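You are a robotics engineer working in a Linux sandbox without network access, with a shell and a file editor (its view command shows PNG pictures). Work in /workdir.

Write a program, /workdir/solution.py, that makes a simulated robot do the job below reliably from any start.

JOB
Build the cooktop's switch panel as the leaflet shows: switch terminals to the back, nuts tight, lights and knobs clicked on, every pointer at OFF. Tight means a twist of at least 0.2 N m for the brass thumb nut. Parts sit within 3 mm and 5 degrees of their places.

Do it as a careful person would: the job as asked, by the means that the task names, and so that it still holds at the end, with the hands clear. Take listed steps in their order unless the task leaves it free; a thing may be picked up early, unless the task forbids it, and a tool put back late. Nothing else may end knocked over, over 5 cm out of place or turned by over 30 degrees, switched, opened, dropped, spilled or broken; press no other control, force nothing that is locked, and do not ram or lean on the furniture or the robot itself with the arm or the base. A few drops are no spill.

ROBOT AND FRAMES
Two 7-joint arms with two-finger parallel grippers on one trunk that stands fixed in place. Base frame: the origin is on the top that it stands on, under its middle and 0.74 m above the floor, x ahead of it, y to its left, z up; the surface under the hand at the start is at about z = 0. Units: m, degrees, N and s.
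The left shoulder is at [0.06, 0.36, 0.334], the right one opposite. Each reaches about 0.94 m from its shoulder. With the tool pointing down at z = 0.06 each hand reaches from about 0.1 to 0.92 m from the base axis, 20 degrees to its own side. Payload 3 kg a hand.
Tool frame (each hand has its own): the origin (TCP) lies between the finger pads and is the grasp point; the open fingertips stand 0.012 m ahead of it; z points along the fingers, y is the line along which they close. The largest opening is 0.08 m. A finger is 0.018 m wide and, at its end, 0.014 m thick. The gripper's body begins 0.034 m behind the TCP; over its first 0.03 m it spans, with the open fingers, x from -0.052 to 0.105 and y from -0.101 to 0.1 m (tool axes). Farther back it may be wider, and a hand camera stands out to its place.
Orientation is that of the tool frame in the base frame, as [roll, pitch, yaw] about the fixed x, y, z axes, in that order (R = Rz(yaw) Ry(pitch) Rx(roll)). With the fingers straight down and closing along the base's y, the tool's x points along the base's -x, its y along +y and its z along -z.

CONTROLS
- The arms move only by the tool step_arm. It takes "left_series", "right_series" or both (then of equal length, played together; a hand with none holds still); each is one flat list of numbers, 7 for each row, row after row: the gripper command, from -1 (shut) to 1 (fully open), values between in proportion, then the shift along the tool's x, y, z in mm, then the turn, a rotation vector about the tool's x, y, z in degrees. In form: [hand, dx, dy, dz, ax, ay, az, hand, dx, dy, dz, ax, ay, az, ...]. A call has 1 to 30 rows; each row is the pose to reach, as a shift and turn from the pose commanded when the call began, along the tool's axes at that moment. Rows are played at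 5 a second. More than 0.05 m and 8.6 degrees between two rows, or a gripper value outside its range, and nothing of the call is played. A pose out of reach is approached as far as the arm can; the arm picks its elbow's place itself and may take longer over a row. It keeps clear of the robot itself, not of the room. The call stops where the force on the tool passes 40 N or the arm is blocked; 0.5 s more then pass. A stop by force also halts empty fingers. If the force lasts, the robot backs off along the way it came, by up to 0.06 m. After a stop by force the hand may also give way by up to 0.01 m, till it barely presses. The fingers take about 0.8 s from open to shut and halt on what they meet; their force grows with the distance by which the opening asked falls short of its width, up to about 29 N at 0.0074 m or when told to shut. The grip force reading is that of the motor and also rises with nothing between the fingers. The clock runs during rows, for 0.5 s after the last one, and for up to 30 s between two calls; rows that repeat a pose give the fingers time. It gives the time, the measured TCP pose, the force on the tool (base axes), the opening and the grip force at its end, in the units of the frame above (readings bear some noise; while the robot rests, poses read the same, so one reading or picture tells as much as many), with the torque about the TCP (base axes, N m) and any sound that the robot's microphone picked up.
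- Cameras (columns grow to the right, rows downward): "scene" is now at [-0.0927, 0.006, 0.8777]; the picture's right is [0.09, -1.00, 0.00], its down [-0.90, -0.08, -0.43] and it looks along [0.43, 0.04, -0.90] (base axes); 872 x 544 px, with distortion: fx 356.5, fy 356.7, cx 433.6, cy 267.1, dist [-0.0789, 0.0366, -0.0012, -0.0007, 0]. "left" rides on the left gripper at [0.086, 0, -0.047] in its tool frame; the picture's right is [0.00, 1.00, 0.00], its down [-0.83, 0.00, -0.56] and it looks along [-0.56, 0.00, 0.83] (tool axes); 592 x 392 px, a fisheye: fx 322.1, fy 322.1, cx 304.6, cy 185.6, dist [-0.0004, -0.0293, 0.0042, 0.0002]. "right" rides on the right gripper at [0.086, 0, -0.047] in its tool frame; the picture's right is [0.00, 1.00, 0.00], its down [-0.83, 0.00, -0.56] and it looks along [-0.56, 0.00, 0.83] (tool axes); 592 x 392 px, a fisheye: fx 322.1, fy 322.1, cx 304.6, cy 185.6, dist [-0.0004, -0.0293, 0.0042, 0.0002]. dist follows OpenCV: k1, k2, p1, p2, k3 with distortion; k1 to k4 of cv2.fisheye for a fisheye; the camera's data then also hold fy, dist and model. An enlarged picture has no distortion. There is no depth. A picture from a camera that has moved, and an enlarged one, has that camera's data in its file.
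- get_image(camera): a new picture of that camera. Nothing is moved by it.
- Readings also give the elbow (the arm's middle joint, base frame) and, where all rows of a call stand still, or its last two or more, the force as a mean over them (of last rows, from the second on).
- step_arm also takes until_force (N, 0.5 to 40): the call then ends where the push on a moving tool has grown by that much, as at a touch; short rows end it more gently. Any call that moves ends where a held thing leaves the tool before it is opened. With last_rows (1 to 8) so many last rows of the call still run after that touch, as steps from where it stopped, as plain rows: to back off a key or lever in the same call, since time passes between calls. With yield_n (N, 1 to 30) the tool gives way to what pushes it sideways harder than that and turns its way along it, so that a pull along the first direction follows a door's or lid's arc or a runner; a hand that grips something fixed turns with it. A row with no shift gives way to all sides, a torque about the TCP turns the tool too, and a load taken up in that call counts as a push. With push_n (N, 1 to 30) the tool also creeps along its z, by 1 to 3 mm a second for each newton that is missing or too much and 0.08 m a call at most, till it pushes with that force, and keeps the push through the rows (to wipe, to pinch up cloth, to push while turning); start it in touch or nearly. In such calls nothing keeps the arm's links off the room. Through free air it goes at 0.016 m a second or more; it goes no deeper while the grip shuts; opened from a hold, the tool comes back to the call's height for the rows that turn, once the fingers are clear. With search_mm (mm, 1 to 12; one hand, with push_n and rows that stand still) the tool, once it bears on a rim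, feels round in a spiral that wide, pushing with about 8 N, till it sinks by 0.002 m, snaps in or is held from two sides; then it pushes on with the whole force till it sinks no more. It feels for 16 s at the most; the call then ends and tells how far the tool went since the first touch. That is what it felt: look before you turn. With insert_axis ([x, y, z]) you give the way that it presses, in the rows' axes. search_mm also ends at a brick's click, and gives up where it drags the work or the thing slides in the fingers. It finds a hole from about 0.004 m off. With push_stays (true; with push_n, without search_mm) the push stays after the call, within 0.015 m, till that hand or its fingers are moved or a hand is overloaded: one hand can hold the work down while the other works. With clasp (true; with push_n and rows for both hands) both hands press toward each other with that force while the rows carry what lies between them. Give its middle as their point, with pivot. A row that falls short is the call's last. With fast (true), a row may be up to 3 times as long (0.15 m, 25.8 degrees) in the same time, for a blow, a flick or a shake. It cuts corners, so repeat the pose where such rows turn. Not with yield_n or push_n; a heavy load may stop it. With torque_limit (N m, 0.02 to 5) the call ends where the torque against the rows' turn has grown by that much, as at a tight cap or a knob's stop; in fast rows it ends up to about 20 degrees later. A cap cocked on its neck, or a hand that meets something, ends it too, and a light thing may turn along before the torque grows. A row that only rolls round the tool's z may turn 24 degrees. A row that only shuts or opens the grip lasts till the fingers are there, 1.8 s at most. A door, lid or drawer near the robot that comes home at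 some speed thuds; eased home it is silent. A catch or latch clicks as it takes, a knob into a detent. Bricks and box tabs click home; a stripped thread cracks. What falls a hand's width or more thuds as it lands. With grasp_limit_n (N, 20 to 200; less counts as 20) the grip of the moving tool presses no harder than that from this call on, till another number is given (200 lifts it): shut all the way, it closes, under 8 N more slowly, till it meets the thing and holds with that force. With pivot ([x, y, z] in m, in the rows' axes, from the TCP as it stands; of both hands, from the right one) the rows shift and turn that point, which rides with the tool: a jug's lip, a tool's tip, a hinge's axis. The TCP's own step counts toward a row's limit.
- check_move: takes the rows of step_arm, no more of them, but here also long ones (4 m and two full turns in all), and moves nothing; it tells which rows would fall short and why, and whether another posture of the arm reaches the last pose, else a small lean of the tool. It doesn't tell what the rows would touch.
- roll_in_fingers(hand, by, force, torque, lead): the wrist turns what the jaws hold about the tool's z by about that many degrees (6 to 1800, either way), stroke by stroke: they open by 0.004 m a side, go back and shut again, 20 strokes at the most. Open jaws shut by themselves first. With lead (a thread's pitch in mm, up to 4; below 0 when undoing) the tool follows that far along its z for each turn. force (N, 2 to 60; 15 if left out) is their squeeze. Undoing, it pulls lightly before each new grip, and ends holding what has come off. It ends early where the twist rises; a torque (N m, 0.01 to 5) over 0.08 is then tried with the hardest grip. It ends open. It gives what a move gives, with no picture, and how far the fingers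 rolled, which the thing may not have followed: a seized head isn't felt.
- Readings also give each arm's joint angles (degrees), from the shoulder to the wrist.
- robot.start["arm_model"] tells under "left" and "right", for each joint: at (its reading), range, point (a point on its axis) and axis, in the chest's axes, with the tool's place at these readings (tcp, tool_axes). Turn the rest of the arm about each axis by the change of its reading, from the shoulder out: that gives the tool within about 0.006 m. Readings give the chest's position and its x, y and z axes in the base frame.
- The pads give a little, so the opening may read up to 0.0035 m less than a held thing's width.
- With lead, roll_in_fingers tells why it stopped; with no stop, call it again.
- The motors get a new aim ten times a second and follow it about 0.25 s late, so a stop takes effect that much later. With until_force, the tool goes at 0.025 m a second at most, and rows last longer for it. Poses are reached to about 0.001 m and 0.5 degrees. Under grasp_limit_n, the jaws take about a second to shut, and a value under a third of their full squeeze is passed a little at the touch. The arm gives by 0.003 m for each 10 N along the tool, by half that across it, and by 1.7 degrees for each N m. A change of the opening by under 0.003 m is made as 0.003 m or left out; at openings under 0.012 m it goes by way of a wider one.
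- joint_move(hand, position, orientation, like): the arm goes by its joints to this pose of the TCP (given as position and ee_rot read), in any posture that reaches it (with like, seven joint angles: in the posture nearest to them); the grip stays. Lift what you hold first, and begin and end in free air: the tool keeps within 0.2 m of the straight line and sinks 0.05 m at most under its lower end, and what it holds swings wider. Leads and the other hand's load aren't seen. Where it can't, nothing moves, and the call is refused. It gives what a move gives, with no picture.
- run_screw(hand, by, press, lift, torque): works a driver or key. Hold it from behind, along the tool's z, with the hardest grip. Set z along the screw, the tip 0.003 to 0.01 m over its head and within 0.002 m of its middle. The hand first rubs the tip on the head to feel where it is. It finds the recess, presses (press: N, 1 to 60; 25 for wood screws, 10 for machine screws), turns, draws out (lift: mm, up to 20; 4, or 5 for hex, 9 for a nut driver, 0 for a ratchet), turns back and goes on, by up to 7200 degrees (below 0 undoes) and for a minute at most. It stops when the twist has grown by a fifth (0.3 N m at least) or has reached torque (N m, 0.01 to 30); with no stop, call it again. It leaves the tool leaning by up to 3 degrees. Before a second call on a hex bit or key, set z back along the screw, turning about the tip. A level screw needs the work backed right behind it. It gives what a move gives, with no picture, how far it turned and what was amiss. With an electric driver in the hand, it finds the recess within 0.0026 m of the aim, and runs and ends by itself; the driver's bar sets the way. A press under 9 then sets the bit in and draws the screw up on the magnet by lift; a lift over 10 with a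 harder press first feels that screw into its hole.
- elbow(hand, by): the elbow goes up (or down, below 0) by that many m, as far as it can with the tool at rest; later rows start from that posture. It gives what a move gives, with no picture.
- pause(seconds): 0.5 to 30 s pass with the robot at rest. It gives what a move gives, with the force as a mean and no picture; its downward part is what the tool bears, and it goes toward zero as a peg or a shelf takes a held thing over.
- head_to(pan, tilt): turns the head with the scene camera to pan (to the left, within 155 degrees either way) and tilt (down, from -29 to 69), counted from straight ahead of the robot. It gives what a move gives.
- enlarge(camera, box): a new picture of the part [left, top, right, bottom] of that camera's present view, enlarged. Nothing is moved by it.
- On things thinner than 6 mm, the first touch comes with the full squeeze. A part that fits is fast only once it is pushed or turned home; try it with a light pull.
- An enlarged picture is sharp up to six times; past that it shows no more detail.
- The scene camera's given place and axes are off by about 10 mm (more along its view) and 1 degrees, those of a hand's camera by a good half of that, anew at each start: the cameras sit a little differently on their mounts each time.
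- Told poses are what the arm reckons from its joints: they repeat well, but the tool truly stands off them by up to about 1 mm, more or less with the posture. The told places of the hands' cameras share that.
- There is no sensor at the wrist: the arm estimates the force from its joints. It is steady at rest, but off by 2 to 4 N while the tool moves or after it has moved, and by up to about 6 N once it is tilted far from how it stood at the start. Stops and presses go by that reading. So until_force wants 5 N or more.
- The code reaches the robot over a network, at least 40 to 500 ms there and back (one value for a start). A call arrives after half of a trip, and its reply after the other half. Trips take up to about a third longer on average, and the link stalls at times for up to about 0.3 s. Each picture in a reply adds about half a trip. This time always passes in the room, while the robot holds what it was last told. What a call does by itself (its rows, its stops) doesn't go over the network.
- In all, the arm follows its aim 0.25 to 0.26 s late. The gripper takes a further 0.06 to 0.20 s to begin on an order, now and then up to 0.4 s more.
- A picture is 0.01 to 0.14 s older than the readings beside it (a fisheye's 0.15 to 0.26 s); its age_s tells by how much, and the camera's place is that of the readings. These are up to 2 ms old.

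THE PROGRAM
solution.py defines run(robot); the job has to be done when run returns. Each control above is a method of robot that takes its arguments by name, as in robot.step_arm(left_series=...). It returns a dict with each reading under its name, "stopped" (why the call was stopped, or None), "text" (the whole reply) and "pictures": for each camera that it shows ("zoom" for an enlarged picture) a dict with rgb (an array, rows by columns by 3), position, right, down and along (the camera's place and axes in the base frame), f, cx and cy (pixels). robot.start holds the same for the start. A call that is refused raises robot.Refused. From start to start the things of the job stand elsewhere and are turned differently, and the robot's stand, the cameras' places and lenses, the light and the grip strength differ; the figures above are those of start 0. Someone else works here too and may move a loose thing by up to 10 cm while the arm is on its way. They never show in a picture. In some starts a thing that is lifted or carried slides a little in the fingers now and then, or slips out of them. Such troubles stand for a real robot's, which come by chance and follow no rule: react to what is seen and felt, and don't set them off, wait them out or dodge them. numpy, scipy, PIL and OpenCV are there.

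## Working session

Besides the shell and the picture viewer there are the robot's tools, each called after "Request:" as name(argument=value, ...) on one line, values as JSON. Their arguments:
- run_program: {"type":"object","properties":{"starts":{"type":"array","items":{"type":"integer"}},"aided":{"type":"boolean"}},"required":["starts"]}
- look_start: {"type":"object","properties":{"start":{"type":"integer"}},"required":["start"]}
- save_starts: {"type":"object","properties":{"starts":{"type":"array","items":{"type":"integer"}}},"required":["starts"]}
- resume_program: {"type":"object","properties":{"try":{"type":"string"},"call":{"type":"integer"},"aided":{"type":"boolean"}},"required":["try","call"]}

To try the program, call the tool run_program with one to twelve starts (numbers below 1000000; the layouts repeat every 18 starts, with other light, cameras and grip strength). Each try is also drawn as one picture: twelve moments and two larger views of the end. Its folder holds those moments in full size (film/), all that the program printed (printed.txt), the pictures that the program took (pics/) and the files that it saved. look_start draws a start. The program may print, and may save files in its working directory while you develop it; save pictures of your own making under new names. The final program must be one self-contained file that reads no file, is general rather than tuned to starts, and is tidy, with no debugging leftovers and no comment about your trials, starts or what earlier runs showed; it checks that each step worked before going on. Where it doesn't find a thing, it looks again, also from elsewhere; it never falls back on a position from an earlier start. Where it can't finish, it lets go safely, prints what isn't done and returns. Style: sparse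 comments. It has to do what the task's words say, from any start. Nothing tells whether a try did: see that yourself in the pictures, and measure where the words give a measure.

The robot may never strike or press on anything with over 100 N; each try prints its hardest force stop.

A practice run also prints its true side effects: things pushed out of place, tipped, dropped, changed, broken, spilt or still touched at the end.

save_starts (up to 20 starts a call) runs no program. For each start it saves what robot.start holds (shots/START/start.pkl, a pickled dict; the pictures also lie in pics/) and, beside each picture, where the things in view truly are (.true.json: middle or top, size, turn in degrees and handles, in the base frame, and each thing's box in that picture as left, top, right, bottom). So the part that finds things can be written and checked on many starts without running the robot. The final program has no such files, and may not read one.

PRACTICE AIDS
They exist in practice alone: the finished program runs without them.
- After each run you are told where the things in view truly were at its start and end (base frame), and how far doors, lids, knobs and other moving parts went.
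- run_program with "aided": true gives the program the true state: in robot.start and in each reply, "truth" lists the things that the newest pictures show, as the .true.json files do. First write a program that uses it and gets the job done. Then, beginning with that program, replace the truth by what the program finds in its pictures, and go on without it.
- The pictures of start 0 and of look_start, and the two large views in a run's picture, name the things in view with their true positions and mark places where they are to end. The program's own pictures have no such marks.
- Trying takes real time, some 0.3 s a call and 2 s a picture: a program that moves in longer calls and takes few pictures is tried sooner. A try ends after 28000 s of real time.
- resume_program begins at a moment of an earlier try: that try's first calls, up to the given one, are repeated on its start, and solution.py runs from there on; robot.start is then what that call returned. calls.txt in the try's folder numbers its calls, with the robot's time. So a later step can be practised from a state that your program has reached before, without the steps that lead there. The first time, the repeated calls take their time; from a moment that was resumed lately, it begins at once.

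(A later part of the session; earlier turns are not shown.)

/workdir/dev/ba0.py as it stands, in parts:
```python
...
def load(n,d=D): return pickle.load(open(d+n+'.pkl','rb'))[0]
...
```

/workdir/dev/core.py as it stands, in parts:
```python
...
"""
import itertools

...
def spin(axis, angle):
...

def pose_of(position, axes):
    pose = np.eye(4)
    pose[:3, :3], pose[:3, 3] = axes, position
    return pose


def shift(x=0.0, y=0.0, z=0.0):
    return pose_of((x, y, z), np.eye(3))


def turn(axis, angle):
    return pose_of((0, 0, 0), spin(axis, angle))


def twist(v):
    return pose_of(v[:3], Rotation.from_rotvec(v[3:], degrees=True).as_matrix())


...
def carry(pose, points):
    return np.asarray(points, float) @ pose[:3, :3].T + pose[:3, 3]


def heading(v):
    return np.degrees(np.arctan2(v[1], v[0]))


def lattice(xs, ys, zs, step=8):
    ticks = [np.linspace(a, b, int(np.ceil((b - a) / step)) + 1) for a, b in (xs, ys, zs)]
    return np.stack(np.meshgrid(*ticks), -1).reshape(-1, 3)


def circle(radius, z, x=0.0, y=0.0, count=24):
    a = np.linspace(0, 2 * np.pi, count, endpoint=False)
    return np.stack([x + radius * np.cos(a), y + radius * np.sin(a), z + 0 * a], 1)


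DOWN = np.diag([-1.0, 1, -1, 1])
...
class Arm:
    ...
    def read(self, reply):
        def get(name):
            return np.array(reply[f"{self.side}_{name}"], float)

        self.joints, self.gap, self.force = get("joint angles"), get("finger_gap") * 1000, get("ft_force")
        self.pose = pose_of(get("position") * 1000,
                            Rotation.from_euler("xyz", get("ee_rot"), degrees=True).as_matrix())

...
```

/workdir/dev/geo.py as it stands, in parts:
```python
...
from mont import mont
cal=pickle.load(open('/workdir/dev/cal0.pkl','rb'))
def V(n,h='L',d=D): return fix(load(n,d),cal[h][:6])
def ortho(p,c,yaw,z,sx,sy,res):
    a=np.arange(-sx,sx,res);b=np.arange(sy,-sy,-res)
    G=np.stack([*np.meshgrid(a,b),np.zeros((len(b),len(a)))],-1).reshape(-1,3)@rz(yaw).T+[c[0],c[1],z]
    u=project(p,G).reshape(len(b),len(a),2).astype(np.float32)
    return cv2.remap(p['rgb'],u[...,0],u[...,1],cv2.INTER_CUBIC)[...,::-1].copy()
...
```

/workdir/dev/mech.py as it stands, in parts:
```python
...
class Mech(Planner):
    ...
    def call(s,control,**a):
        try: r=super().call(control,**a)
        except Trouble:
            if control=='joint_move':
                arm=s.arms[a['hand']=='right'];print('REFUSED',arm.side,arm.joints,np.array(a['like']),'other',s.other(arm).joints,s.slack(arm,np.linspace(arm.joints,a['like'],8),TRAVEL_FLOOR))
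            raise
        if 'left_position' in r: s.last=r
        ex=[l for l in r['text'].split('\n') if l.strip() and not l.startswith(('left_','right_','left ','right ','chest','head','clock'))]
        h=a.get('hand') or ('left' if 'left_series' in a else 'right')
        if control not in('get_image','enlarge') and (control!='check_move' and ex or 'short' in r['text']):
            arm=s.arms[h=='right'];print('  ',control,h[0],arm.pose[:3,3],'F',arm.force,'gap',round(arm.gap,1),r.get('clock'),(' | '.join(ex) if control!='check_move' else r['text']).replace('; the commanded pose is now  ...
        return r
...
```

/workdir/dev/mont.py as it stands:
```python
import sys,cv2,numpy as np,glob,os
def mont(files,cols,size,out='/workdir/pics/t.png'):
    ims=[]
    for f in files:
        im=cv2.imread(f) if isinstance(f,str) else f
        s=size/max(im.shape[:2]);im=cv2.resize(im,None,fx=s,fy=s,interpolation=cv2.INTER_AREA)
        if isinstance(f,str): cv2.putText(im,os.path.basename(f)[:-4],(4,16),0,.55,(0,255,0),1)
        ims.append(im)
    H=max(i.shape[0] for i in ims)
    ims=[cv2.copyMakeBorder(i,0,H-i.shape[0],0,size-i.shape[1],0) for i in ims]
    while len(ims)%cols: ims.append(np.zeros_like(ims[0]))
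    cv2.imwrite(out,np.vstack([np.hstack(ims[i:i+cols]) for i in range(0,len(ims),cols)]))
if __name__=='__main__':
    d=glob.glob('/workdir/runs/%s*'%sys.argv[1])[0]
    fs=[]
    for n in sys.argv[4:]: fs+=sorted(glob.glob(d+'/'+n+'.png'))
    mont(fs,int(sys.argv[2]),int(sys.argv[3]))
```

View /workdir/pics/t.png

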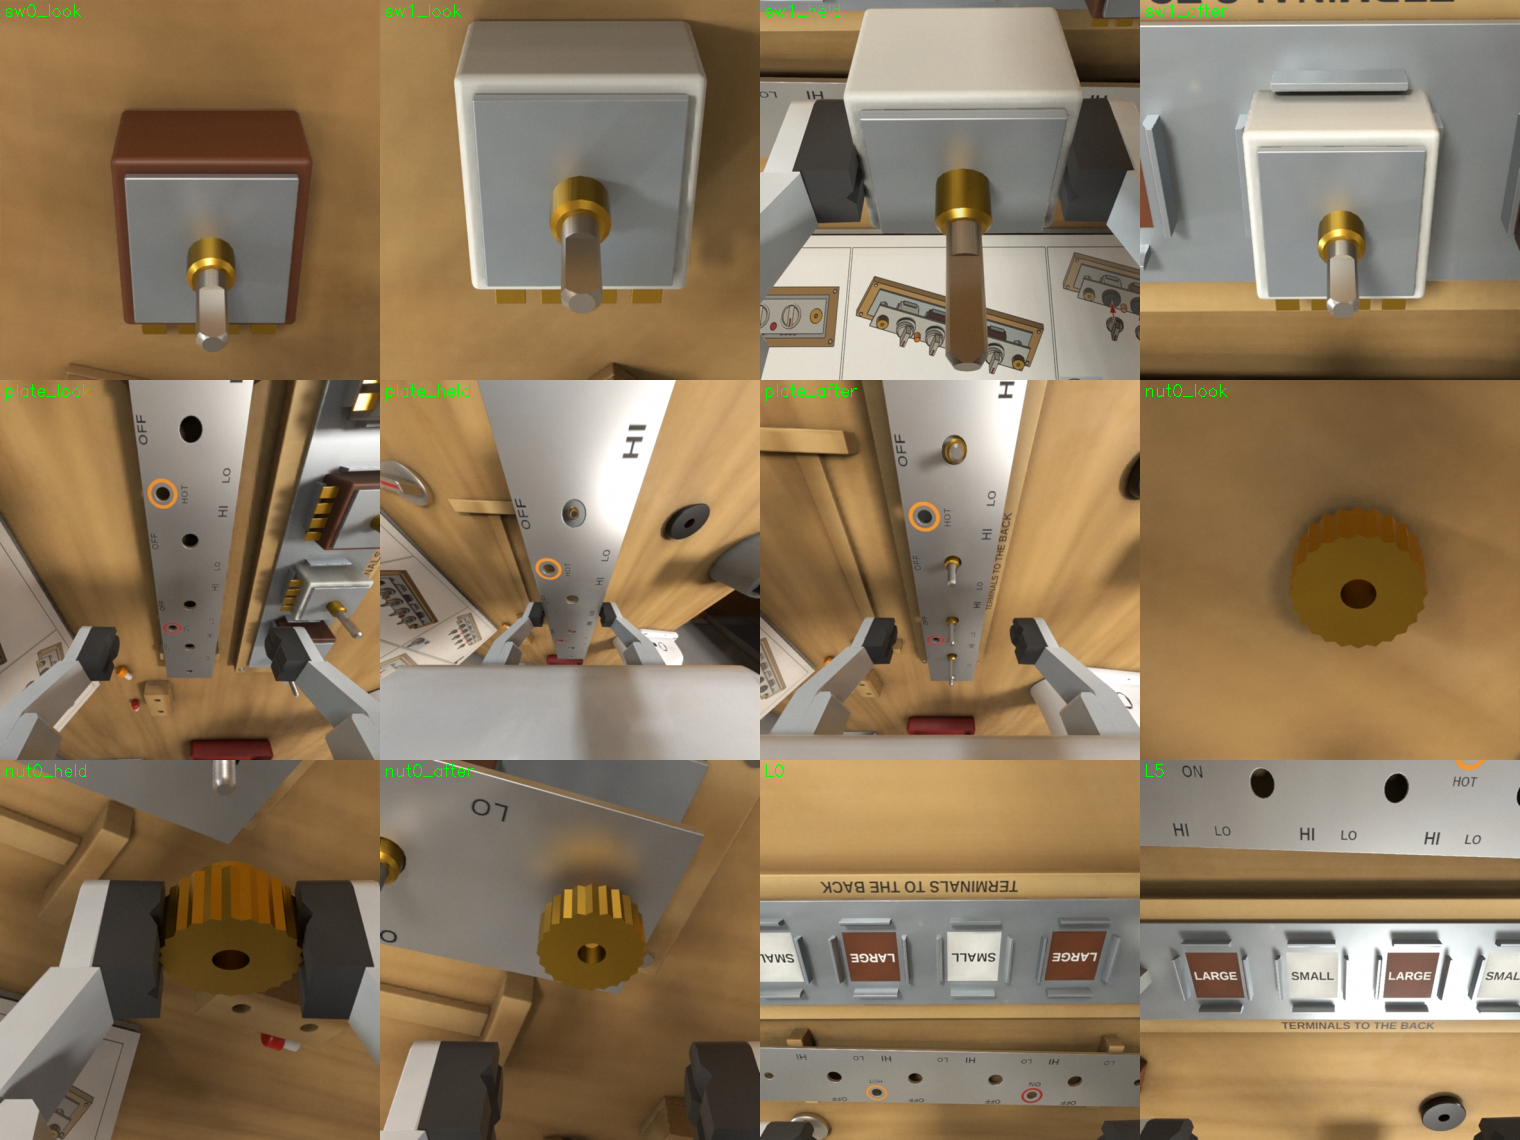

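```bash
cd /workdir; cat > dev/parts.py <<'E'
from core import *


# ------------------------------------------------------------------- parts

class Solid:
    """A convex prism; without height it is a marking."""

    def __init__(self, corners, low, top, pose=np.eye(4)):
        self.corners, self.low, self.top, self.pose = np.array(corners, float), low, top, pose
        self.sides = np.roll(self.corners, -1, 0) - self.corners
        self.normals = self.sides[:, ::-1] * [1, -1] / norm(self.sides, axis=1)[:, None]

    def moved(self, pose):
        return Solid(self.corners, self.low, self.top, pose @ self.pose)

    def rim(self, step, trim=0.0):
        """Points along the outline, and the side that each lies on."""
        lengths = norm(self.sides, axis=1)
        counts = np.clip(np.round(lengths / step), 1, 60).astype(int)
        side = np.repeat(np.arange(len(counts)), counts)
        share = np.concatenate([(np.arange(n) + 0.5) / n for n in counts])
        share = 0.5 + (share - 0.5) * np.maximum(1 - 2 * trim / lengths[side], 0)
        return self.corners[side] + share[:, None] * self.sides[side], side

    def cloud(self):
        rim = self.corners[::2] if len(self.corners) > 4 else np.vstack([self.corners, self.rim(9)[0]])
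        middle = rim.mean(0)
        rings = np.linspace(1, 0, int(np.ptp(rim, axis=0).min() / 20) + 1, endpoint=False)
        points = [raised(middle + share * (rim - middle), self.top) for share in rings[1:]]
        points += [raised(rim, z) for z in np.linspace(self.top, self.low, int((self.top - self.low + 6) / 10) + 1)]
        return carry(self.pose, np.vstack(points))

    def edges(self, eye):
        """Points on the edges that face an eye, and their directions."""
        eye = carry(inv(self.pose), eye)
        facing = ((eye[:2] - self.corners) * self.normals).sum(1) > 0
        rim, side = self.rim(2, 1.5)
        ways = raised(self.normals[side, ::-1] * [-1, 1], 0)
        points = [raised(rim, self.top)]
        if self.top - self.low > 2:
            heights = np.arange(self.low + 1.5, self.top - 1, 1.5)
            upright = [np.r_[c, z] for c in self.corners[facing != np.roll(facing, 1)] for z in heights]
            points += [raised(rim, self.low), np.reshape(upright, (-1, 3))]
            ways = np.vstack([ways, ways, np.tile([0, 0, 1], (len(upright), 1))])
        return carry(self.pose, np.vstack(points)), ways @ self.pose[:3, :3].T

    def hides(self, eye, points, grown=-0.15):
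        back = inv(self.pose)
        eye, points = carry(back, eye), carry(back, points)
        normals = np.vstack([raised(self.normals, 0), [[0, 0, 1], [0, 0, -1]]])
        limits = np.r_[(self.normals * self.corners).sum(1), self.top, -self.low] + grown
        rate = (points - eye) @ normals.T + 1e-9
        reach = (limits - normals @ eye) / rate
        enter, leave = np.where(rate < 0, reach, 0).max(1), np.where(rate > 0, reach, 1).min(1)
        return enter < np.minimum(leave, 1)


def raised(points, z):
    return np.c_[points[:, :2], np.full(len(points), z)]


def box(xs, ys, zs):
    return Solid([(xs[0], ys[0]), (xs[1], ys[0]), (xs[1], ys[1]), (xs[0], ys[1])], *zs)


def drum(radius, zs, x=0.0, y=0.0):
    return Solid(circle(radius * 1.005, 0, x, y, 32)[:, :2], *zs)


def discs(radii, z, x=0.0, y=0.0, count=12):
    return np.vstack([circle(radius, z, x, y, count) for radius in radii])


def around(xs, ys, step):
    return raised(box(xs, ys, (0, 0)).rim(step)[0], 0)


def area(xs, ys, z, step):
    return lattice(xs, ys, (z, z), step)


class Grasp:
    """The pads' lowest bumps at a point of the part; fits: it can be mounted from this grasp."""

    def __init__(self, point, width, fits, yaw, lean, offset, room):
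        self.width, self.fits, self.opening = width, fits, width + room
        self.cost = abs(lean) + 3 * abs(offset) + 2 * (16 - room) + 3 * abs(point[0])
        self.pose = (shift(*point) @ turn("z", yaw) @ shift(offset) @ DOWN @ turn("y", lean)
                     @ shift(5.5 * np.sign(lean), 0, -8.4))


def holds(point, width, fits, yaws, leans=(0,), offsets=(0,)):
    return [Grasp(point, width, fits, *how) for how in itertools.product(yaws, leans, offsets, (16, 7))]


class Kind:
    """A sort of part as it rests, with its frame under its middle.

    looks: patches of (colour, weight, points) by which it is found; the first is the most striking.
    body: the frame by which it is mounted.
    """

    def __init__(self, name, solids, looks=(), grasps=(), symmetric=False, body=np.eye(4)):
        self.name, self.solids, self.looks, self.symmetric, self.body = name, solids, looks, symmetric, body
        self.grasps = sorted(grasps, key=lambda grasp: grasp.cost)
        self.cloud = np.vstack([solid.cloud() for solid in solids if solid.top > solid.low])
        self.height = self.cloud[:, 2].max()


ANY_YAW = range(0, 360, 30)
BOTH_WAYS = (0, 180)
LEANS = (0, -15, 15, -25, 30, -35, 45)
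SEATS, POSTS, LAMPS = (99, 33, -33, -99), (152, -152), {"red": 66, "orange": -66}
TERMINALS = (-13.5, -4.5, 4.5, 13.5)

SWITCH = Kind(
    "switch",
    [box((-22, 22), (-20, 20), (0, 23.6)), box((-19, 19), (-17, 17), (24, 25.6)), drum(4.8, (25.6, 31)),
     drum(3, (32, 51))] + [box((22, 31), (y - 3, y + 3), (16.9, 17.7)) for y in TERMINALS],
    [("grey", 1, np.vstack([around((-16, 16), (-14, 14), 4), around((-11, 11), (-10, 10), 5)]) + [0, 0, 25.6]),
     ("brass", 0.4, discs([4], 29, count=8)), ("solid", 1, around((-20.5, 20.5), (-18.5, 18.5), 4) + [0, 0, 24]),
     ("bench", 1.5, np.vstack([area((-25, -25), (-20, 20), 0, 5), area((-22, 22), (-23, -23), 0, 5),
                               area((-22, 22), (23, 23), 0, 5)])),
     ("brass", 0.1, np.array([(x, y, 17.7) for x in (26, 28, 30) for y in TERMINALS]))],
    holds((0, 0, 15), 40, True, BOTH_WAYS, LEANS) + holds((0, 0, 40), 6, False, ANY_YAW, LEANS))
PLATE = Kind(
    "plate",
    [box((-29, 29), (-170, 170), (0, 3))] + [drum(5.7, (3, 3), 0, y) for y in SEATS]
    + [drum(3.5, (3, 3), 0, y) for y in POSTS] + [drum(r, (3, 3), 17, y) for y in LAMPS.values() for r in (4.2, 9)],
    [("red", 0.3, discs([8], 3, 17, 66)), ("grey", 2, around((-25, 25), (-165, 165), 16) + [0, 0, 3]),
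     ("bench", 2, around((-34, 34), (-176, 176), 16))],
    [grasp for z in (-3.5, 1.5, 4.4) for grasp in holds((0, 0, z), 58, True, (90, 270), offsets=(0, -8, 8, -16, 16))])
NUT = Kind(
    "nut", [drum(12.4, (0, 15)), drum(3.3, (15, 15))],
    [("brass", 1, discs([6.5, 10], 15)), ("bench", 1.5, discs([16], 0, count=24))],
    holds((0, 0, 7), 25, True, ANY_YAW) + holds((0, 0, 7), 25, False, ANY_YAW, LEANS[1:], (0, -5, 5)), True)
RING = Kind(
    "ring", [drum(21, (0, 8.3)), drum(5.5, (9, 9))],
    [("dark", 1.5, discs([9, 14, 18.5], 9)), ("bench", 1.5, discs([24.5], 0, count=24))],
    holds((0, 0, 5.6), 42, True, ANY_YAW)
    + holds((0, 0, 6.2), 42, False, range(0, 360, 15), LEANS[1:], (0, -6, 6, -11, 11)), True)
KNOB = Kind(
    "knob", [drum(18.5, (0, 5.5)), box((-17.5, 17.5), (-5, 5), (8, 23.7)), box((4, 16), (-1.5, 1.5), (24, 24))],
    [("grey", 0.7, discs([9, 13, 16.5], 7)), ("bench", 1.5, discs([22], 0, count=24)),
     ("red", 0.4, area((6, 14), (0, 0), 24, 2)), ("grey", 0.3, area((-14, 1), (-2.5, 2.5), 24, 5))],
    holds((0, 0, 15), 10, True, BOTH_WAYS) + holds((0, 0, 16), 10, False, BOTH_WAYS, LEANS[1:], (0, -8, 8))
    + holds((0, 0, 5), 37, False, ANY_YAW))
LIGHT = Kind(
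    "light", [drum(6.5, (0, 10)), drum(4, (-13.5, 0))],
    [("lamp", 1.5, discs([1.5, 4.5], 10.5, count=8)), ("bench", 1.5, discs([10], 0))],
    holds((0, 0, 5.6), 13, True, ANY_YAW), True)
LYING = shift(5.25, 0, 6.5) @ turn("y", -90)
LYING_LIGHT = Kind(
    "light", [solid.moved(LYING) for solid in LIGHT.solids],
    [("lamp", 1, area((-3.5, 3.5), (-4, 4), 8, 3)), ("grey", 0.7, area((8, 17), (-2, 2), 7, 3)),
     ("bench", 1, around((-9, 23), (-10, 10), 4))],
    holds((0, 0, 6.5), 13, True, [180], [46]) + holds((0, 0, 6.3), 13, False, BOTH_WAYS, LEANS)
    + holds((7, 0, 5.6), 24.5, False, (90, 270)), True, LYING)
PANEL = Kind(
    "panel",
    [box((-36, 36), (-175, 175), (13, 14.5))] + [box((-17, 17), (y - 17, y + 17), (15.3, 15.3)) for y in SEATS]
    + [box((-50, 50), (-194.5, 194.5), (10, 11.5))]
    + [solid for y in POSTS for solid in (drum(8.4, (14.5, 41.7), 0, y), drum(3, (41.7, 56.5), 0, y))],
    [("brown", 1, area((-12, 12), (87, 111), 15, 8)), ("brown", 1, area((-12, 12), (-45, -21), 15, 8)),
     ("grey", 2, around((-31, 31), (-170, 170), 16) + [0, 0, 14.5]),
     ("wood", 1, around((-43, 43), (-185, 185), 16) + [0, 0, 11.5])])
HOLDER = Kind(
    "holder", [box((-18, 18), (-40, 40), (0, 20))] + [drum(5, (20, 20), 0, y) for y in (-22, 22)],
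    [("hole", 1, discs([2.5], 20, 0, 22, 6)), ("hole", 1, discs([2.5], 20, 0, -22, 6)),
     ("wood", 3, around((-14, 14), (-36, 36), 8) + [0, 0, 20])])
REST = Kind("plate rest", [box((-35, 35), (y - 6, y + 6), (0, 16)) for y in (-123, 123)]
            + [box((-8, 8), (-131, 131), (0, 10))])
SHEET = turn("y", 29 - 90)
LEAFLET = Kind(
    "leaflet", [box((0, 303), (-210, 210), (-1, 0)).moved(SHEET)],
    [("grey", 2, carry(SHEET, area((5, 125), (-204, 204), 0, 30))),
     ("wood", 2, area((-5, -5), (-200, 200), 0, 15)),
     ("wood", 1, np.vstack([carry(SHEET, area((0, 30), (y, y), 0, 10)) for y in (-217, 217)]))])


class Part:
    def __init__(self, kind, pose, colour=""):
        self.kind, self.pose, self.colour = kind, pose, colour

    @property
    def spot(self):
        return self.pose[:2, 3]

    @property
    def name(self):
        return f"{self.colour} {self.kind.name}".strip()

    @property
    def solids(self):
        return [solid.moved(self.pose) for solid in self.kind.solids]
E
cat > dev/view.py <<'E'
from plan import *


# ---------------------------------------------------------------- pictures

def ramp(values, low, high):
    return np.clip((values - low) / (high - low), 0, 1)


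def best_of(score, centre, spread, count=600, rounds=4, enough=0.0):
    """Random search for the highest score, narrowing round by round."""
    random = np.random.default_rng(0)
    for i in range(rounds):
        trials = centre + np.multiply(spread, 0.4 ** i) * random.uniform(-1, 1, (count, len(centre)))
        trials[0] = centre
        values = score(trials)
        centre = trials[values.argmax()]
        if values.max() < enough:
            break
    return centre, values.max()


class View:
    """A picture and the camera that took it; screens are solids in the way."""

    def __init__(self, picture, screens=()):
        self.rgb, self.screens = picture["rgb"], list(screens)
        self.size = np.array(self.rgb.shape[1::-1])
        self.focus = np.array([picture["f"], picture.get("fy", picture["f"])])
        self.centre = np.array([picture["cx"], picture["cy"]])
        self.model, self.dist = picture.get("model"), picture.get("dist")
        axes = Rotation.from_matrix(np.stack([picture[k] for k in ("right", "down", "along")], 1)).as_matrix()
        self.told = self.pose = pose_of(np.array(picture["position"]) * 1000, axes)
        self.smooth = cv2.GaussianBlur(self.rgb.astype(np.float32), (0, 0), 0.9)

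    def project(self, points, pose=None):
        p = carry(inv(self.pose if pose is None else pose), points)
        x = p[..., :2] / np.maximum(p[..., 2:], 1)
        if self.model == "fisheye":
            r = norm(x, axis=-1, keepdims=True) + 1e-9
            t = np.arctan(r)
            x = x / r * t * np.polyval([*self.dist[::-1], 1], t * t)
        elif self.model == "radial":
            x = x * np.polyval([self.dist[1], self.dist[0], 1], (x * x).sum(-1, keepdims=True))
        return x * self.focus + self.centre

    def shows(self, pixels, margin=2):
        return ((pixels > margin) & (pixels < self.size - 1 - margin)).all(-1)

    def hidden(self, points):
        return np.any([np.zeros(len(points))] + [s.hides(self.pose[:3, 3], points, 1) for s in self.screens], 0)

    def sample(self, image, points):
        """An image's values at a table of points; NaN outside it."""
        pixels = self.project(points).astype(np.float32)
        return cv2.remap(image, pixels, None, cv2.INTER_LINEAR, borderValue=np.nan)

    @functools.cached_property
    def colours(self):
        """How much each pixel is of each colour, judged against the bench's wood."""
        red, green, blue = np.log(self.smooth + 6).transpose(2, 0, 1)
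        a, b = red - green, green - blue
        woody = (a > 0.12) & (a < 0.45) & (b > 0.3) & (b < 0.85)
        a0, b0 = (float(np.median(np.r_[c[woody], [usual] * 3000])) for c, usual in ((a, 0.27), (b, 0.55)))
        a, b = a - a0, b - b0
        wood = ramp(np.hypot((a - 0.3 * b) / 0.12, b / 0.33), 1.3, 0.7)
        small = cv2.resize(np.dstack([wood * green, wood + 1e-4]), None, fx=0.1, fy=0.1, interpolation=cv2.INTER_AREA)
        small = cv2.GaussianBlur(small, (0, 0), 5)
        light = green - cv2.resize(small[..., 0] / small[..., 1], tuple(self.size))
        red = ramp(a - 0.45 * b, 0.15, 0.4)
        grey = ramp(b, -0.15, -0.35) * (1 - red)
        brass = ramp(b, 0.2, 0.55)
        dark = ramp(light, -0.35, -0.75)
        lamp = np.maximum(ramp(a - 0.45 * b, 0.4, 0.7), brass * ramp(a, 0.15, 0.3))
        return {"wood": wood, "solid": 1 - wood, "grey": grey * ramp(light, -1.1, -0.7), "red": red, "lamp": lamp,
                "brass": brass * ramp(a, 0.35, 0.2), "brown": ramp(a - 0.45 * b, 0.1, 0.22),
                "dark": dark * ramp(b, -0.1, -0.3) * (1 - red), "hole": np.maximum(dark, lamp)}

    def share(self, colour, points):
        return np.nan_to_num(self.sample(self.colours[colour], points[None])).mean()

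    def likeness(self, kind, places, z):
        """How well places (x, y, yaw) of a kind of part match the picture."""
        axes, origins = spin("z", places[:, 2]).transpose(0, 2, 1), raised(places, z)[:, None]
        score = 1
        for colour, weight, points in kind.looks:
            points = points @ axes + origins
            if colour == "bench":
                top = points + [0, 0, min(kind.height, 24)]
                values = np.fmax(self.sample(self.colours["wood"], points), self.sample(self.colours["wood"], top))
            else:
                values = self.sample(self.colours[colour], points)
            seen = np.maximum(np.isfinite(values).sum(1), 0.6 * values.shape[1])
            score = score * (0.02 + 0.98 * np.nansum(values, 1) / seen) ** weight
        return score

    def find(self, kind, xs, ys, z=0.0):
        """The likely poses of a kind of part within a part of the bench, with their scores."""
        colour, _, key = kind.looks[0]
        middle = key.mean(0)
        radius = norm(key - middle, axis=1).max() + 2
        grid = np.stack(np.meshgrid(np.arange(*xs, 2.0), np.arange(*ys, 2.0), [z + middle[2]]), -1)[:, :, 0]
        plan = np.nan_to_num(self.sample(self.colours[colour], grid))
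        blobs = cv2.GaussianBlur(plan, (0, 0), radius / 3.2) - cv2.GaussianBlur(plan, (0, 0), radius)
        peaks = (blobs > 0.05) & (blobs == cv2.dilate(blobs, np.ones((7, 7))))
        found = []
        for peak in grid[peaks][np.argsort(-blobs[peaks])[:25]]:
            def places(trials):
                return np.c_[trials[:, :2] - (spin("z", trials[:, 2]) @ middle)[:, :2], trials[:, 2]]

            best, score = best_of(lambda trials: self.likeness(kind, places(trials), z), raised(peak[None], 0)[0],
                                  (radius / 3 + 1, radius / 3 + 1, 180), enough=0.08)
            x, y, yaw = places(best[None])[0]
            if not self.hidden(peak[None])[0]:
                found.append((score, shift(x, y, z) @ turn("z", yaw)))
        return sorted(found, key=lambda hit: -hit[0])

    def outline(self, kind, pose):
        """The visible edges of a part: points in its frame, their pixels, normals and pixels per mm."""
        eye = carry(inv(pose), self.pose[:3, 3])
        points, ways = (np.vstack(e) for e in zip(*(solid.edges(eye) for solid in kind.solids)))
        world = carry(pose, points)
        pixels = self.project(world)
        along = self.project(carry(pose, points + 0.1 * ways)) - pixels
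        seen = self.shows(pixels, 6) & ~self.hidden(world)
        for solid in kind.solids:
            seen &= ~solid.hides(eye, points)
        normals = along[:, ::-1] * [1, -1] / (norm(along, axis=1)[:, None] + 1e-9)
        scale = self.focus[0] / carry(inv(self.pose), world)[:, 2]
        return points[seen], pixels[seen], normals[seen], scale[seen]

    def contrast(self, pixels, normals, steps, count):
        """The strength of an edge at so many steps to each side of each pixel."""
        across = np.arange(-count - 2, count + 3)[:, None] * (normals * steps[:, None])[:, None]
        values = cv2.remap(self.smooth, (pixels[:, None] + across).astype(np.float32), None, cv2.INTER_LINEAR,
                           borderMode=cv2.BORDER_REPLICATE)
        change = values[:, 4:] - values[:, :-4]
        return norm(change - 0.6 * change.mean(2, keepdims=True), axis=2)

    def trace(self, kind, pose, reach=0.6):
        """The picture's edges next to a part's: its points, the pixels found, normals, weights and share found."""
        points, pixels, normals, scale = self.outline(kind, pose)
        if len(points) < 12:
            return points, pixels, normals, 0 * scale, 0.0
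        steps = np.maximum(scale * reach / 6, 0.4)
        strength = self.contrast(pixels, normals, steps, 6)
        peak, top = strength.argmax(1), strength.max(1)
        mass = np.maximum(strength - 0.6 * top[:, None], 0) * (abs(np.arange(13) - peak[:, None]) < 4) + 1e-9
        offsets = mass @ np.arange(-6, 7) / mass.sum(1)
        good = (abs(peak - 6) < 6) & (top > 4)
        found = pixels + (offsets * steps)[:, None] * normals
        return points, found, normals, good / (steps * 6), np.mean(good & (abs(offsets) < 3.5))

    def misfit(self, traced, pose, camera=None):
        points, found, normals, weights, _ = traced
        return ((self.project(carry(pose, points), camera) - found) * normals).sum(1) * weights

    def fit(self, kind, pose, freedom, frame=None):
        """Moves a pose, within a twist about frame, till the part's edges match; gives the share that do."""
        freedom = np.array(freedom, float)
        frame = pose if frame is None else frame

        def moved(v):
            return frame @ twist(v * freedom) @ inv(frame) @ pose

        v = np.zeros(6)
        for spread in (1, 0.3):
            points, pixels, normals, scale = self.outline(kind, moved(v))
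            if len(points) < 12:
                return pose, 0.0
            rates = np.array([((self.project(carry(moved(v + 0.01 * e), points)) - pixels) * normals).sum(1) * 100
                              for e in np.eye(6)])
            steps = np.maximum(scale * 0.12, 0.5)
            count = int(min(np.max(abs(rates).sum(0) * spread / steps), 150)) + 8
            strength = self.contrast(pixels, normals, steps, count)
            strength = cv2.GaussianBlur(strength / (strength + 12), (0, 1), 1 + count / 20)

            def score(trials):
                index = np.clip(np.round(trials @ rates / steps).astype(int) + count, 0, 2 * count)
                return strength[np.arange(len(points)), index].mean(1)

            v = v + best_of(score, np.zeros(6), spread * (freedom > 0), 2500)[0]
        for _ in range(2):
            traced = self.trace(kind, moved(v))
            v = least_squares(lambda w: np.r_[self.misfit(traced, moved(w)), 0.3 * w], v,
                              loss="cauchy", f_scale=0.3).x
        return moved(v), self.trace(kind, moved(v))[4]
E
sed -i 's/^import itertools/import functools\nimport itertools/' dev/core.py
cat > dev/t_find.py <<'E'
import sys,pickle,glob,time;sys.path.insert(0,'/workdir/dev')
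from view import *
from mont import mont
KINDS=[(SWITCH,0,'switch'),(PLATE,16,'plate'),(NUT,0,'nut'),(RING,0,'ring'),(KNOB,0,'knob'),(LYING_LIGHT,0,'light'),(LIGHT,20,'light'),(PANEL,0,'-'),(HOLDER,0,'-')]
def surveys():
    for f in sorted(glob.glob('/workdir/runs/02[78]*/survey.pkl'),key=lambda f:int(f.split('start')[1].split('/')[0])):
        yield int(f.split('start')[1].split('/')[0]),pickle.load(open(f,'rb'))[0]
def one(a):
    s,out=a;T={}
    for p,t in out:
        for x in t: T[x['name'],tuple(x['centre'])]=x
    py=[x['centre'][1]*1000 for x in T.values() if 'plate' in x['name']][0];R=[]
    cells=[(x,y) for x in(170,510) for y in(420,0,-420,-840)]
    for i,((p,_),(x,y)) in enumerate(zip(out[1:],cells)):
        ys=(max(y-260,py-620),min(y+260,py+520))
        if ys[1]-ys[0]<60: continue
        v=View(p)
        for k,(kind,z,n) in enumerate(KINDS):
            for sc,pose in v.find(kind,(x-210,x+210),ys,z):
                if sc>.05: R.append((k,sc,pose,i+1))
    return s,R,list(T.values())
if __name__=='__main__':
    import multiprocessing as mp;cv2.setNumThreads(1);t=time.time()
    res=mp.Pool(2).map(one,list(surveys()));pickle.dump(res,open('/tmp/find.pkl','wb'));print(time.time()-t)
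    for k,(kind,z,n) in enumerate(KINDS):
        good=[];bad=[];miss=[]
        for s,R,T in res:
            T=[x for x in T if n in x['name'] and (n!='light' or (x['centre'][2]>.012)==(kind is LIGHT))];H=[r for r in R if r[0]==k]
            if n=='-':
                H=sorted(H,key=lambda r:-r[1]);good.append((round(H[0][1],2),s));bad+=[(round(r[1],2),s,r[2][:2,3].round().tolist()) for r in H if norm(r[2][:2,3]-H[0][2][:2,3])>20];continue
            for x in T:
                m=[r for r in H if norm(r[2][:2,3]-np.array(x['centre'][:2])*1000)<42]
                (good if m else miss).append((round(max([r[1] for r in m]+[0]),2),s,(np.array(x['centre'][:2])*1000).round().tolist()))
            bad+=[(round(r[1],2),s,r[2][:2,3].round().tolist()) for r in H if all(norm(r[2][:2,3]-np.array(x['centre'][:2])*1000)>42 for x in T)]
        f=lambda L:str(L).replace('np.float64','').replace('np.float32','').replace('.0,',',').replace('.0]',']').replace(' ','')
        print(kind.name,'median',np.median([g[0] for g in good]),'low',f(sorted(good)[:4]),'\n   miss',f(miss),'\n   false',f(sorted(bad)[::-1][:4]))
E
python3 dev/t_find.py
```

```text
20.568931341171265
switch median 0.475 low [((0.27),7,[175,-83]),((0.29),10,[199,-14]),((0.3),10,[252,-124]),((0.31),0,[207,241])] 
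   miss [(0,1,[168,486]),(0,4,[196,403]),(0,15,[114,-61]),(0,15,[359,-140])] 
   false [((0.42),15,[409,-142]),((0.41),15,[158,-57]),((0.14),13,[434,13]),((0.14),13,[419,-279])]
plate median 0.94 low [((0.81),10,[410,-349]),((0.92),4,[454,35]),((0.92),9,[421,-136]),((0.93),0,[408,57])] 
   miss [(0,15,[436,-427])] 
   false [((0.89),15,[485,-436]),((0.28),8,[321,-223]),((0.2),8,[309,-225]),((0.2),8,[308,-223])]
nut median 0.975 low [((0.37),2,[276,-875]),((0.45),15,[295,-855]),((0.49),2,[179,-842]),((0.56),8,[272,-690])] 
   miss [(0,3,[211,-594]),(0,7,[150,-613]),(0,9,[196,-616]),(0,10,[132,-746]),(0,10,[242,-751]),(0,15,[409,-809])] 
   false [((0.82),15,[449,-826]),((0.53),10,[236,-706]),((0.42),15,[555,-219]),((0.41),15,[554,-218])]
ring median 1.0 low [((0.26),2,[196,-918]),((0.3),2,[308,-962]),((0.51),0,[263,-414]),((0.99),4,[181,-69])] 
   miss [(0,2,[190,-628]),(0,3,[184,-421]),(0,5,[88,-38]),(0,7,[431,-741]),(0,7,[132,-501]),(0,8,[146,-680]),(0,9,[220,-425]),(0,9,[146,-525]),(0,10,[304,-676]),(0,10,[155,-850]),(0,13,[178,-376]),(0,15,[516,-683]),(0,15,[84,-753]),(0,15,[98,-663]),(0,15,[80,-545])] 
   false [((1.0),15,[563,-702]),((1.0),10,[296,-634]),((1.0),10,[295,-635]),((1.0),7,[435,-784])]
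knob median 0.85 low [((0.17),10,[379,-651]),((0.29),15,[424,-678]),((0.66),2,[370,-720]),((0.72),13,[580,-524])] 
   miss [(0,10,[472,-617]),(0,10,[336,-775]),(0,15,[529,-615])] 
   false [((0.89),4,[558,-254]),((0.89),1,[555,-176]),((0.87),1,[555,-176]),((0.86),4,[558,-254])]
light median 0.875 low [((0.4),10,[541,-317]),((0.49),5,[409,188]),((0.5),0,[504,239]),((0.52),3,[404,36])] 
   miss [(0,15,[437,-126]),(0,15,[516,-214])] 
   false [((1.0),15,[497,-129]),((0.72),15,[565,-220]),((0.66),15,[566,-220]),((0.42),8,[96,-843])]
light median 1.0 low [((1.0),3,[501,114]),((1.0),9,[457,178])] 
   miss [] 
   false [((1.0),8,[536,109]),((1.0),7,[501,-80]),((1.0),5,[462,381]),((1.0),1,[503,442])]
panel median 0.89 low [((0.77),2),((0.79),15),((0.8),4),((0.82),10)] 
   miss [] 
   false [((0.79),8,[317,-191]),((0.66),1,[304,205]),((0.62),7,[306,-229]),((0.54),3,[306,-95])]
holder median 0.815 low [((0.4),4),((0.43),0),((0.46),1),((0.55),13)] 
   miss [] 
   false [((0.95),2,[327,-253]),((0.93),15,[319,-266]),((0.93),2,[330,-253]),((0.93),2,[329,-253])]
```

```bash
cd /workdir; cat > dev/t_scenecal.py <<'E'
from t_find import *
res=pickle.load(open('/tmp/find.pkl','rb'));S=dict(surveys());out={}
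for s,R,T in res:
    P=[];U=[];V=[]
    for k,sc,pose,i in R:
        kind,z,n=KINDS[k]
        if sc<.6 or kind not in(RING,NUT,KNOB,PLATE) and not (kind is SWITCH): continue
        c=[x for x in T if n in x['name']];x=min(c,key=lambda x:norm(pose[:2,3]-np.array(x['centre'][:2])*1000))
        if norm(pose[:2,3]-np.array(x['centre'][:2])*1000)>75: continue
        v=View(S[s][i][0]);h=pose[2,3]+min(kind.height,24);V.append(v);U.append(v.project(np.r_[pose[:2,3],h]));P.append(np.r_[np.array(x['centre'][:2])*1000,h])
    for k,sc,pose,i in R:
        if KINDS[k][0] is SWITCH and sc>.25:
            x=min([x for x in T if 'switch' in x['name']],key=lambda x:norm(pose[:2,3]-np.array(x['centre'][:2])*1000));c=(shift(*np.array(x['centre'][:2])*1000)@turn('z',x['yaw']+90)@shift(-4.5))[:2,3]
            if norm(c-pose[:2,3])<75: v=View(S[s][i][0]);V.append(v);U.append(v.project(np.r_[pose[:2,3],25]));P.append(np.r_[c,25])
    f=lambda d:np.concatenate([(v.project(p,v.told@twist(d))-u)*900/v.focus[0] for v,u,p in zip(V,U,P)]+[d*[.05,.05,.05,.3,.3,.3]])
    d=least_squares(f,np.zeros(6),loss='cauchy',f_scale=20).x;r=least_squares(f,d,loss='cauchy',f_scale=1);out[s]=r.x;print(s,r.x.round(1),np.median(abs(r.fun)).round(2))
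pickle.dump(out,open('/workdir/dev/scenecal.pkl','wb'))
E
python3 dev/t_scenecal.py
python3 - <<'E'
s=open('/workdir/dev/parts.py').read()
s=s.replace('''     ("wood", 1, around((-43, 43), (-185, 185), 16) + [0, 0, 11.5])])''','''     ("grey", 1, area((-28, 28), (168, 168), 14.5, 7)), ("grey", 1, area((-28, 28), (-168, -168), 14.5, 7)),
     ("wood", 2, around((-43, 43), (-185, 185), 16) + [0, 0, 11.5])])''')
s=s.replace('[("dark", 1.5, discs([9, 14, 18.5], 9))','[("black", 1.5, discs([9, 14, 18.5], 9))')
open('/workdir/dev/parts.py','w').write(s)
s=open('/workdir/dev/view.py').read()
s=s.replace('''"dark": dark * ramp(b, -0.1, -0.3) * (1 - red), "hole"''','''"black": (0.5 + 0.5 * dark) * ramp(b, -0.1, -0.3) * (1 - red), "hole"''')
open('/workdir/dev/view.py','w').write(s)
s=open('/workdir/dev/t_find.py').read()
s=s.replace("(LIGHT,20,'light'),","").replace("        v=View(p)\n","        v=View(p);v.pose=v.told@twist(pickle.load(open('/workdir/dev/scenecal.pkl','rb'))[s])\n")
s=s.replace("                if sc>.05: R.append((k,sc,pose,i+1))","""                if sc>.12:
                    pose,su=v.fit(kind,pose,(2.5,2.5,0,0,0,0 if kind in(NUT,RING) else 1.5 if kind in(PANEL,PLATE) else 10));R.append((k,sc**.5*su,pose,i+1,sc,su))""").replace("<42","<12").replace(">42",">12")
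s=s.replace("round(max([r[1] for r in m]+[0]),2),s,","round(max([r[1] for r in m]+[0]),2),s,m and np.round(max(m,key=lambda r:r[1])[4:],2).tolist(),").replace("(round(r[1],2),s,r[2]","(round(r[1],2),s,np.round(r[4:],2).tolist(),r[2]")
open('/workdir/dev/t_find.py','w').write(s)
E
python3 dev/t_find.py
```

```text
0 [-14.9   4.6 -18.3   0.    0.6   0.3] 0.28
1 [ 1.5  0.9 -6.3  0.4 -0.1 -1. ] 0.43
2 [-5.2  2.3 -6.8 -0.6  1.  -0.2] 0.38
3 [ 9.7 -4.7 -1.  -0.4 -0.3  0.7] 0.39
4 [ -4.2 -11.6 -10.9  -0.1  -0.6   0. ] 0.42
5 [ 4.3 -4.6 13.7 -0.1  1.1 -0.3] 0.4
7 [-10.5  -8.6   6.7  -0.9  -0.8  -0.3] 0.54
8 [ 2.3  0.  -2.2 -0.6  0.7 -0.3] 0.21
9 [-3.8  2.7 -3.4  1.2  0.5  0.2] 0.27
10 [  8.3   3.8 -23.8   0.9   0.6  -0. ] 0.3
13 [11.2  5.8 -3.1  0.2 -0.3  0.1] 0.45
15 [11.9  6.2 -5.2 -1.9 -0.3 -0.8] 0.36
151.50931215286255
switch median 0.455 low [((0.33),15,[0.37,0.54],[253,-206]),((0.34),7,[0.26,0.66],[175,-83]),((0.35),8,[0.32,0.62],[169,-105]),((0.35),10,[0.35,0.59],[252,-124])] 
   miss [(0,1,[],[168,486]),(0,4,[],[196,403])] 
   false [((0.08),1,[0.13,0.22],[414,15]),((0.07),9,[0.14,0.18],[434,14]),((0.07),5,[0.12,0.2],[381,138]),((0.07),4,[0.14,0.19],[448,186])]
plate median 0.895 low [((0.86),15,[0.83,0.95],[436,-427]),((0.87),4,[0.86,0.94],[454,35]),((0.87),10,[0.96,0.88],[410,-349]),((0.89),2,[0.95,0.91],[454,-494])] 
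   miss [] 
   false [((0.21),8,[0.21,0.47],[295,-239]),((0.19),8,[0.2,0.43],[295,-239]),((0.19),7,[0.18,0.46],[295,-239]),((0.19),7,[0.18,0.45],[295,-239])]
nut median 0.8 low [((0.28),2,[0.37,0.46],[276,-875]),((0.3),2,[0.39,0.47],[179,-842]),((0.63),15,[0.53,0.86],[295,-855]),((0.65),10,[0.51,0.91],[242,-751])] 
   miss [(0,3,[],[211,-594]),(0,7,[],[150,-613]),(0,9,[],[196,-616]),(0,10,[],[132,-746])] 
   false [((0.28),0,[0.33,0.48],[499,238]),((0.26),5,[0.33,0.44],[404,187]),((0.26),4,[0.32,0.46],[524,300]),((0.26),2,[0.25,0.53],[377,-218])]
ring median 0.875 low [((0.07),13,[0.13,0.2],[178,-376]),((0.46),0,[0.58,0.6],[263,-414]),((0.67),2,[0.59,0.87],[196,-918]),((0.68),0,[1,0.68],[150,-53])] 
   miss [(0,2,[],[190,-628]),(0,3,[],[184,-421]),(0,5,[],[88,-38]),(0,7,[],[132,-501]),(0,8,[],[146,-680]),(0,9,[],[220,-425]),(0,9,[],[146,-525]),(0,15,[],[84,-753]),(0,15,[],[98,-663]),(0,15,[],[80,-545])] 
   false [((0.4),1,[0.32,0.71],[394,-103]),((0.36),10,[0.34,0.62],[385,-652]),((0.35),5,[0.31,0.62],[358,-234]),((0.29),4,[0.31,0.51],[383,-247])]
knob median 0.69 low [((0.56),4,[0.85,0.6],[381,-248]),((0.57),1,[0.8,0.64],[457,-106]),((0.57),2,[0.66,0.7],[370,-720]),((0.59),7,[0.75,0.68],[512,-378])] 
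   miss [] 
   false [((0.76),2,[0.86,0.82],[532,-847]),((0.73),7,[0.82,0.8],[503,-697]),((0.69),1,[0.89,0.73],[568,-174]),((0.68),0,[0.83,0.74],[547,-226])]
light median 0.725 low [((0.42),10,[0.4,0.67],[541,-317]),((0.58),9,[0.6,0.74],[500,84]),((0.59),3,[0.52,0.82],[404,36]),((0.6),8,[0.69,0.72],[507,-22])] 
   miss [] 
   false [((0.35),7,[0.32,0.61],[468,-496]),((0.33),15,[0.33,0.58],[528,-625]),((0.33),10,[0.25,0.65],[342,-796]),((0.32),9,[0.33,0.55],[389,-521])]
panel median 0.835 low [((0.68),15),((0.7),2),((0.7),10),((0.8),0)] 
   miss [] 
   false []
holder median 0.65 low [((0.41),1),((0.46),0),((0.51),4),((0.58),13)] 
   miss [] 
   false [((0.36),8,[0.77,0.41],[486,-7]),((0.3),15,[0.82,0.34],[453,-144]),((0.29),15,[0.88,0.31],[487,-206]),((0.29),15,[0.85,0.31],[487,-206])]
```

```bash
cd /workdir; cat > dev/ov.py <<'E'
from view import *
from mont import mont
import pickle
np.set_printoptions(precision=2,suppress=True,linewidth=200)
def overlay(v,items,text=''):
    im=v.rgb[...,::-1].copy()
    for kind,pose in items:
        for u in v.outline(kind,pose)[1]: cv2.circle(im,tuple((u*16).astype(int)),20,(0,255,0),-1,16,4)
    cv2.putText(im,text,(4,24),0,.8,(255,0,255),2);return im
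def patches(v,kind,pose):
    out=[]
    for l in kind.looks:
        k=Kind('',kind.solids,[(l[0],1,l[2])]);out.append(v.likeness(k,np.array([[*pose[:2,3],heading(pose[:3,0])]]),pose[2,3])[0])
    return np.array(out)
E
cat > /tmp/t.py <<'E'
import sys;sys.path.insert(0,'/workdir/dev')
from ov import *
from t_find import *
res=pickle.load(open('/tmp/find.pkl','rb'));S=dict(surveys());cal=pickle.load(open('/workdir/dev/scenecal.pkl','rb'));A=[];E=[]
for s,R,T in res:
    for k,sc,pose,i,a,b in R:
        kind=KINDS[k][0]
        if kind in(SWITCH,KNOB,LYING_LIGHT) and sc>.3 or kind is NUT and s==2:
            v=View(S[s][i][0]);v.pose=v.told@twist(cal[s])
            x=min([x for x in T if KINDS[k][2] in x['name']],key=lambda x:norm(pose[:2,3]-np.array(x['centre'][:2])*1000))
            if norm(pose[:2,3]-np.array(x['centre'][:2])*1000)>12: continue
            if kind is NUT: print('nut',patches(v,kind,pose),v.sample(v.smooth,carry(pose,[[[8,0,15]]])));continue
            e=(heading(pose[:3,0])-x['yaw']-(180 if kind is LYING_LIGHT else 90)+180)%360-180
            if abs(e)>6: E.append((kind.name,s,round(e)))
            if kind is SWITCH: A.append(patches(v,kind,pose))
print(len(A),np.percentile(A,[5,25,50,90],axis=0),E)
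cal=pickle.load(open('/workdir/dev/cal0.pkl','rb'));ims=[]
for f,kind,h,z in [('018_start0/sw0_look',SWITCH,'L',0),('018_start0/sw1_look',SWITCH,'L',0),('020_start0/plate_look',PLATE,'L',16),('020_start0/nut0_look',NUT,'R',0),('025_start0/ring0_look',RING,'R',0),('025_start0/knob0_look',KNOB,'R',0),('026_start0/light0_look',LYING_LIGHT,'L',0),('006_start0/L0',PANEL,'L',0)]:
    p,r,t=pickle.load(open('/workdir/runs/'+f+'.pkl','rb'));v=View(p)
    h='L' if norm(np.array(r['left_position'])-p['position'])<.11 else 'R'
    v.pose=v.told@twist(np.r_[cal[h][:3]*1000,np.degrees(cal[h][3:6])]);c=np.array(r[('left' if h=='L' else 'right')+'_position'])*1000
    t0=time.time();sc,pose=v.find(kind,(c[0]-150,c[0]+150),(c[1]-150,c[1]+150),z)[0];t1=time.time()
    q,su=v.fit(kind,pose,(2.5,2.5,0,0,0,0 if kind in(NUT,RING) else 1.5 if kind in(PANEL,PLATE) else 10))
    print(kind.name,round(sc,2),round(su,2),pose[:2,3],q[:2,3],round(heading(q[:3,0]),1),patches(v,kind,q),'%.2f %.2f'%(t1-t0,time.time()-t1));ims.append(overlay(v,[(kind,q)]))
mont(ims,4,420)
E
python3 /tmp/t.py
```

```text
nut [0.49 0.73] [[[174.45 139.7   57.39]]]
nut [0.43 0.75] [[[201.96 177.    85.92]]]
77 [[0.98 0.04 0.73 0.95 0.38]
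 [1.   0.09 0.81 1.   0.7 ]
 [1.   0.16 0.88 1.   0.88]
 [1.   0.34 1.   1.   0.99]] [('switch', 0, 89), ('light', 0, -84), ('light', 0, -84), ('light', 1, -78), ('light', 3, 80), ('light', 4, -6), ('light', 5, 79), ('light', 7, -80), ('light', 8, 81), ('light', 10, -83), ('light', 13, -82)]
switch 0.75 0.71 [376.55 296.91] [377.25 297.15] 17.0 [0.99 0.43 0.83 1.   0.29] 0.04 0.08
switch 0.67 0.71 [396.09 393.92] [394.81 394.27] -45.3 [0.96 0.51 0.94 1.   0.27] 0.04 0.10
plate 0.96 0.86 [408.86  56.42] [407.58  56.96] -1.8 [1.   0.95 1.  ] 0.09 0.09
nut 1.0 0.86 [ 333.6 -224.7] [ 335.7  -224.05] 0.0 [1. 1.] 0.03 0.03
ring 0.81 0.88 [ 384.64 -440.  ] [ 384.01 -439.05] -43.1 [0.86 1.  ] 0.03 0.04
knob 0.89 0.66 [ 445.53 -207.7 ] [ 447.93 -206.91] -7.0 [0.83 1.   1.   1.  ] 0.03 0.04
light 1.0 0.64 [351.79 330.9 ] [351.5  332.02] 178.0 [0.77 1.   1.  ] 0.02 0.04
panel 0.01 0.79 [306.68  98.38] [303.58 101.11] 180.0 [0.99 0.99 1.   1.   0.02 0.9 ] 0.03 0.12
```

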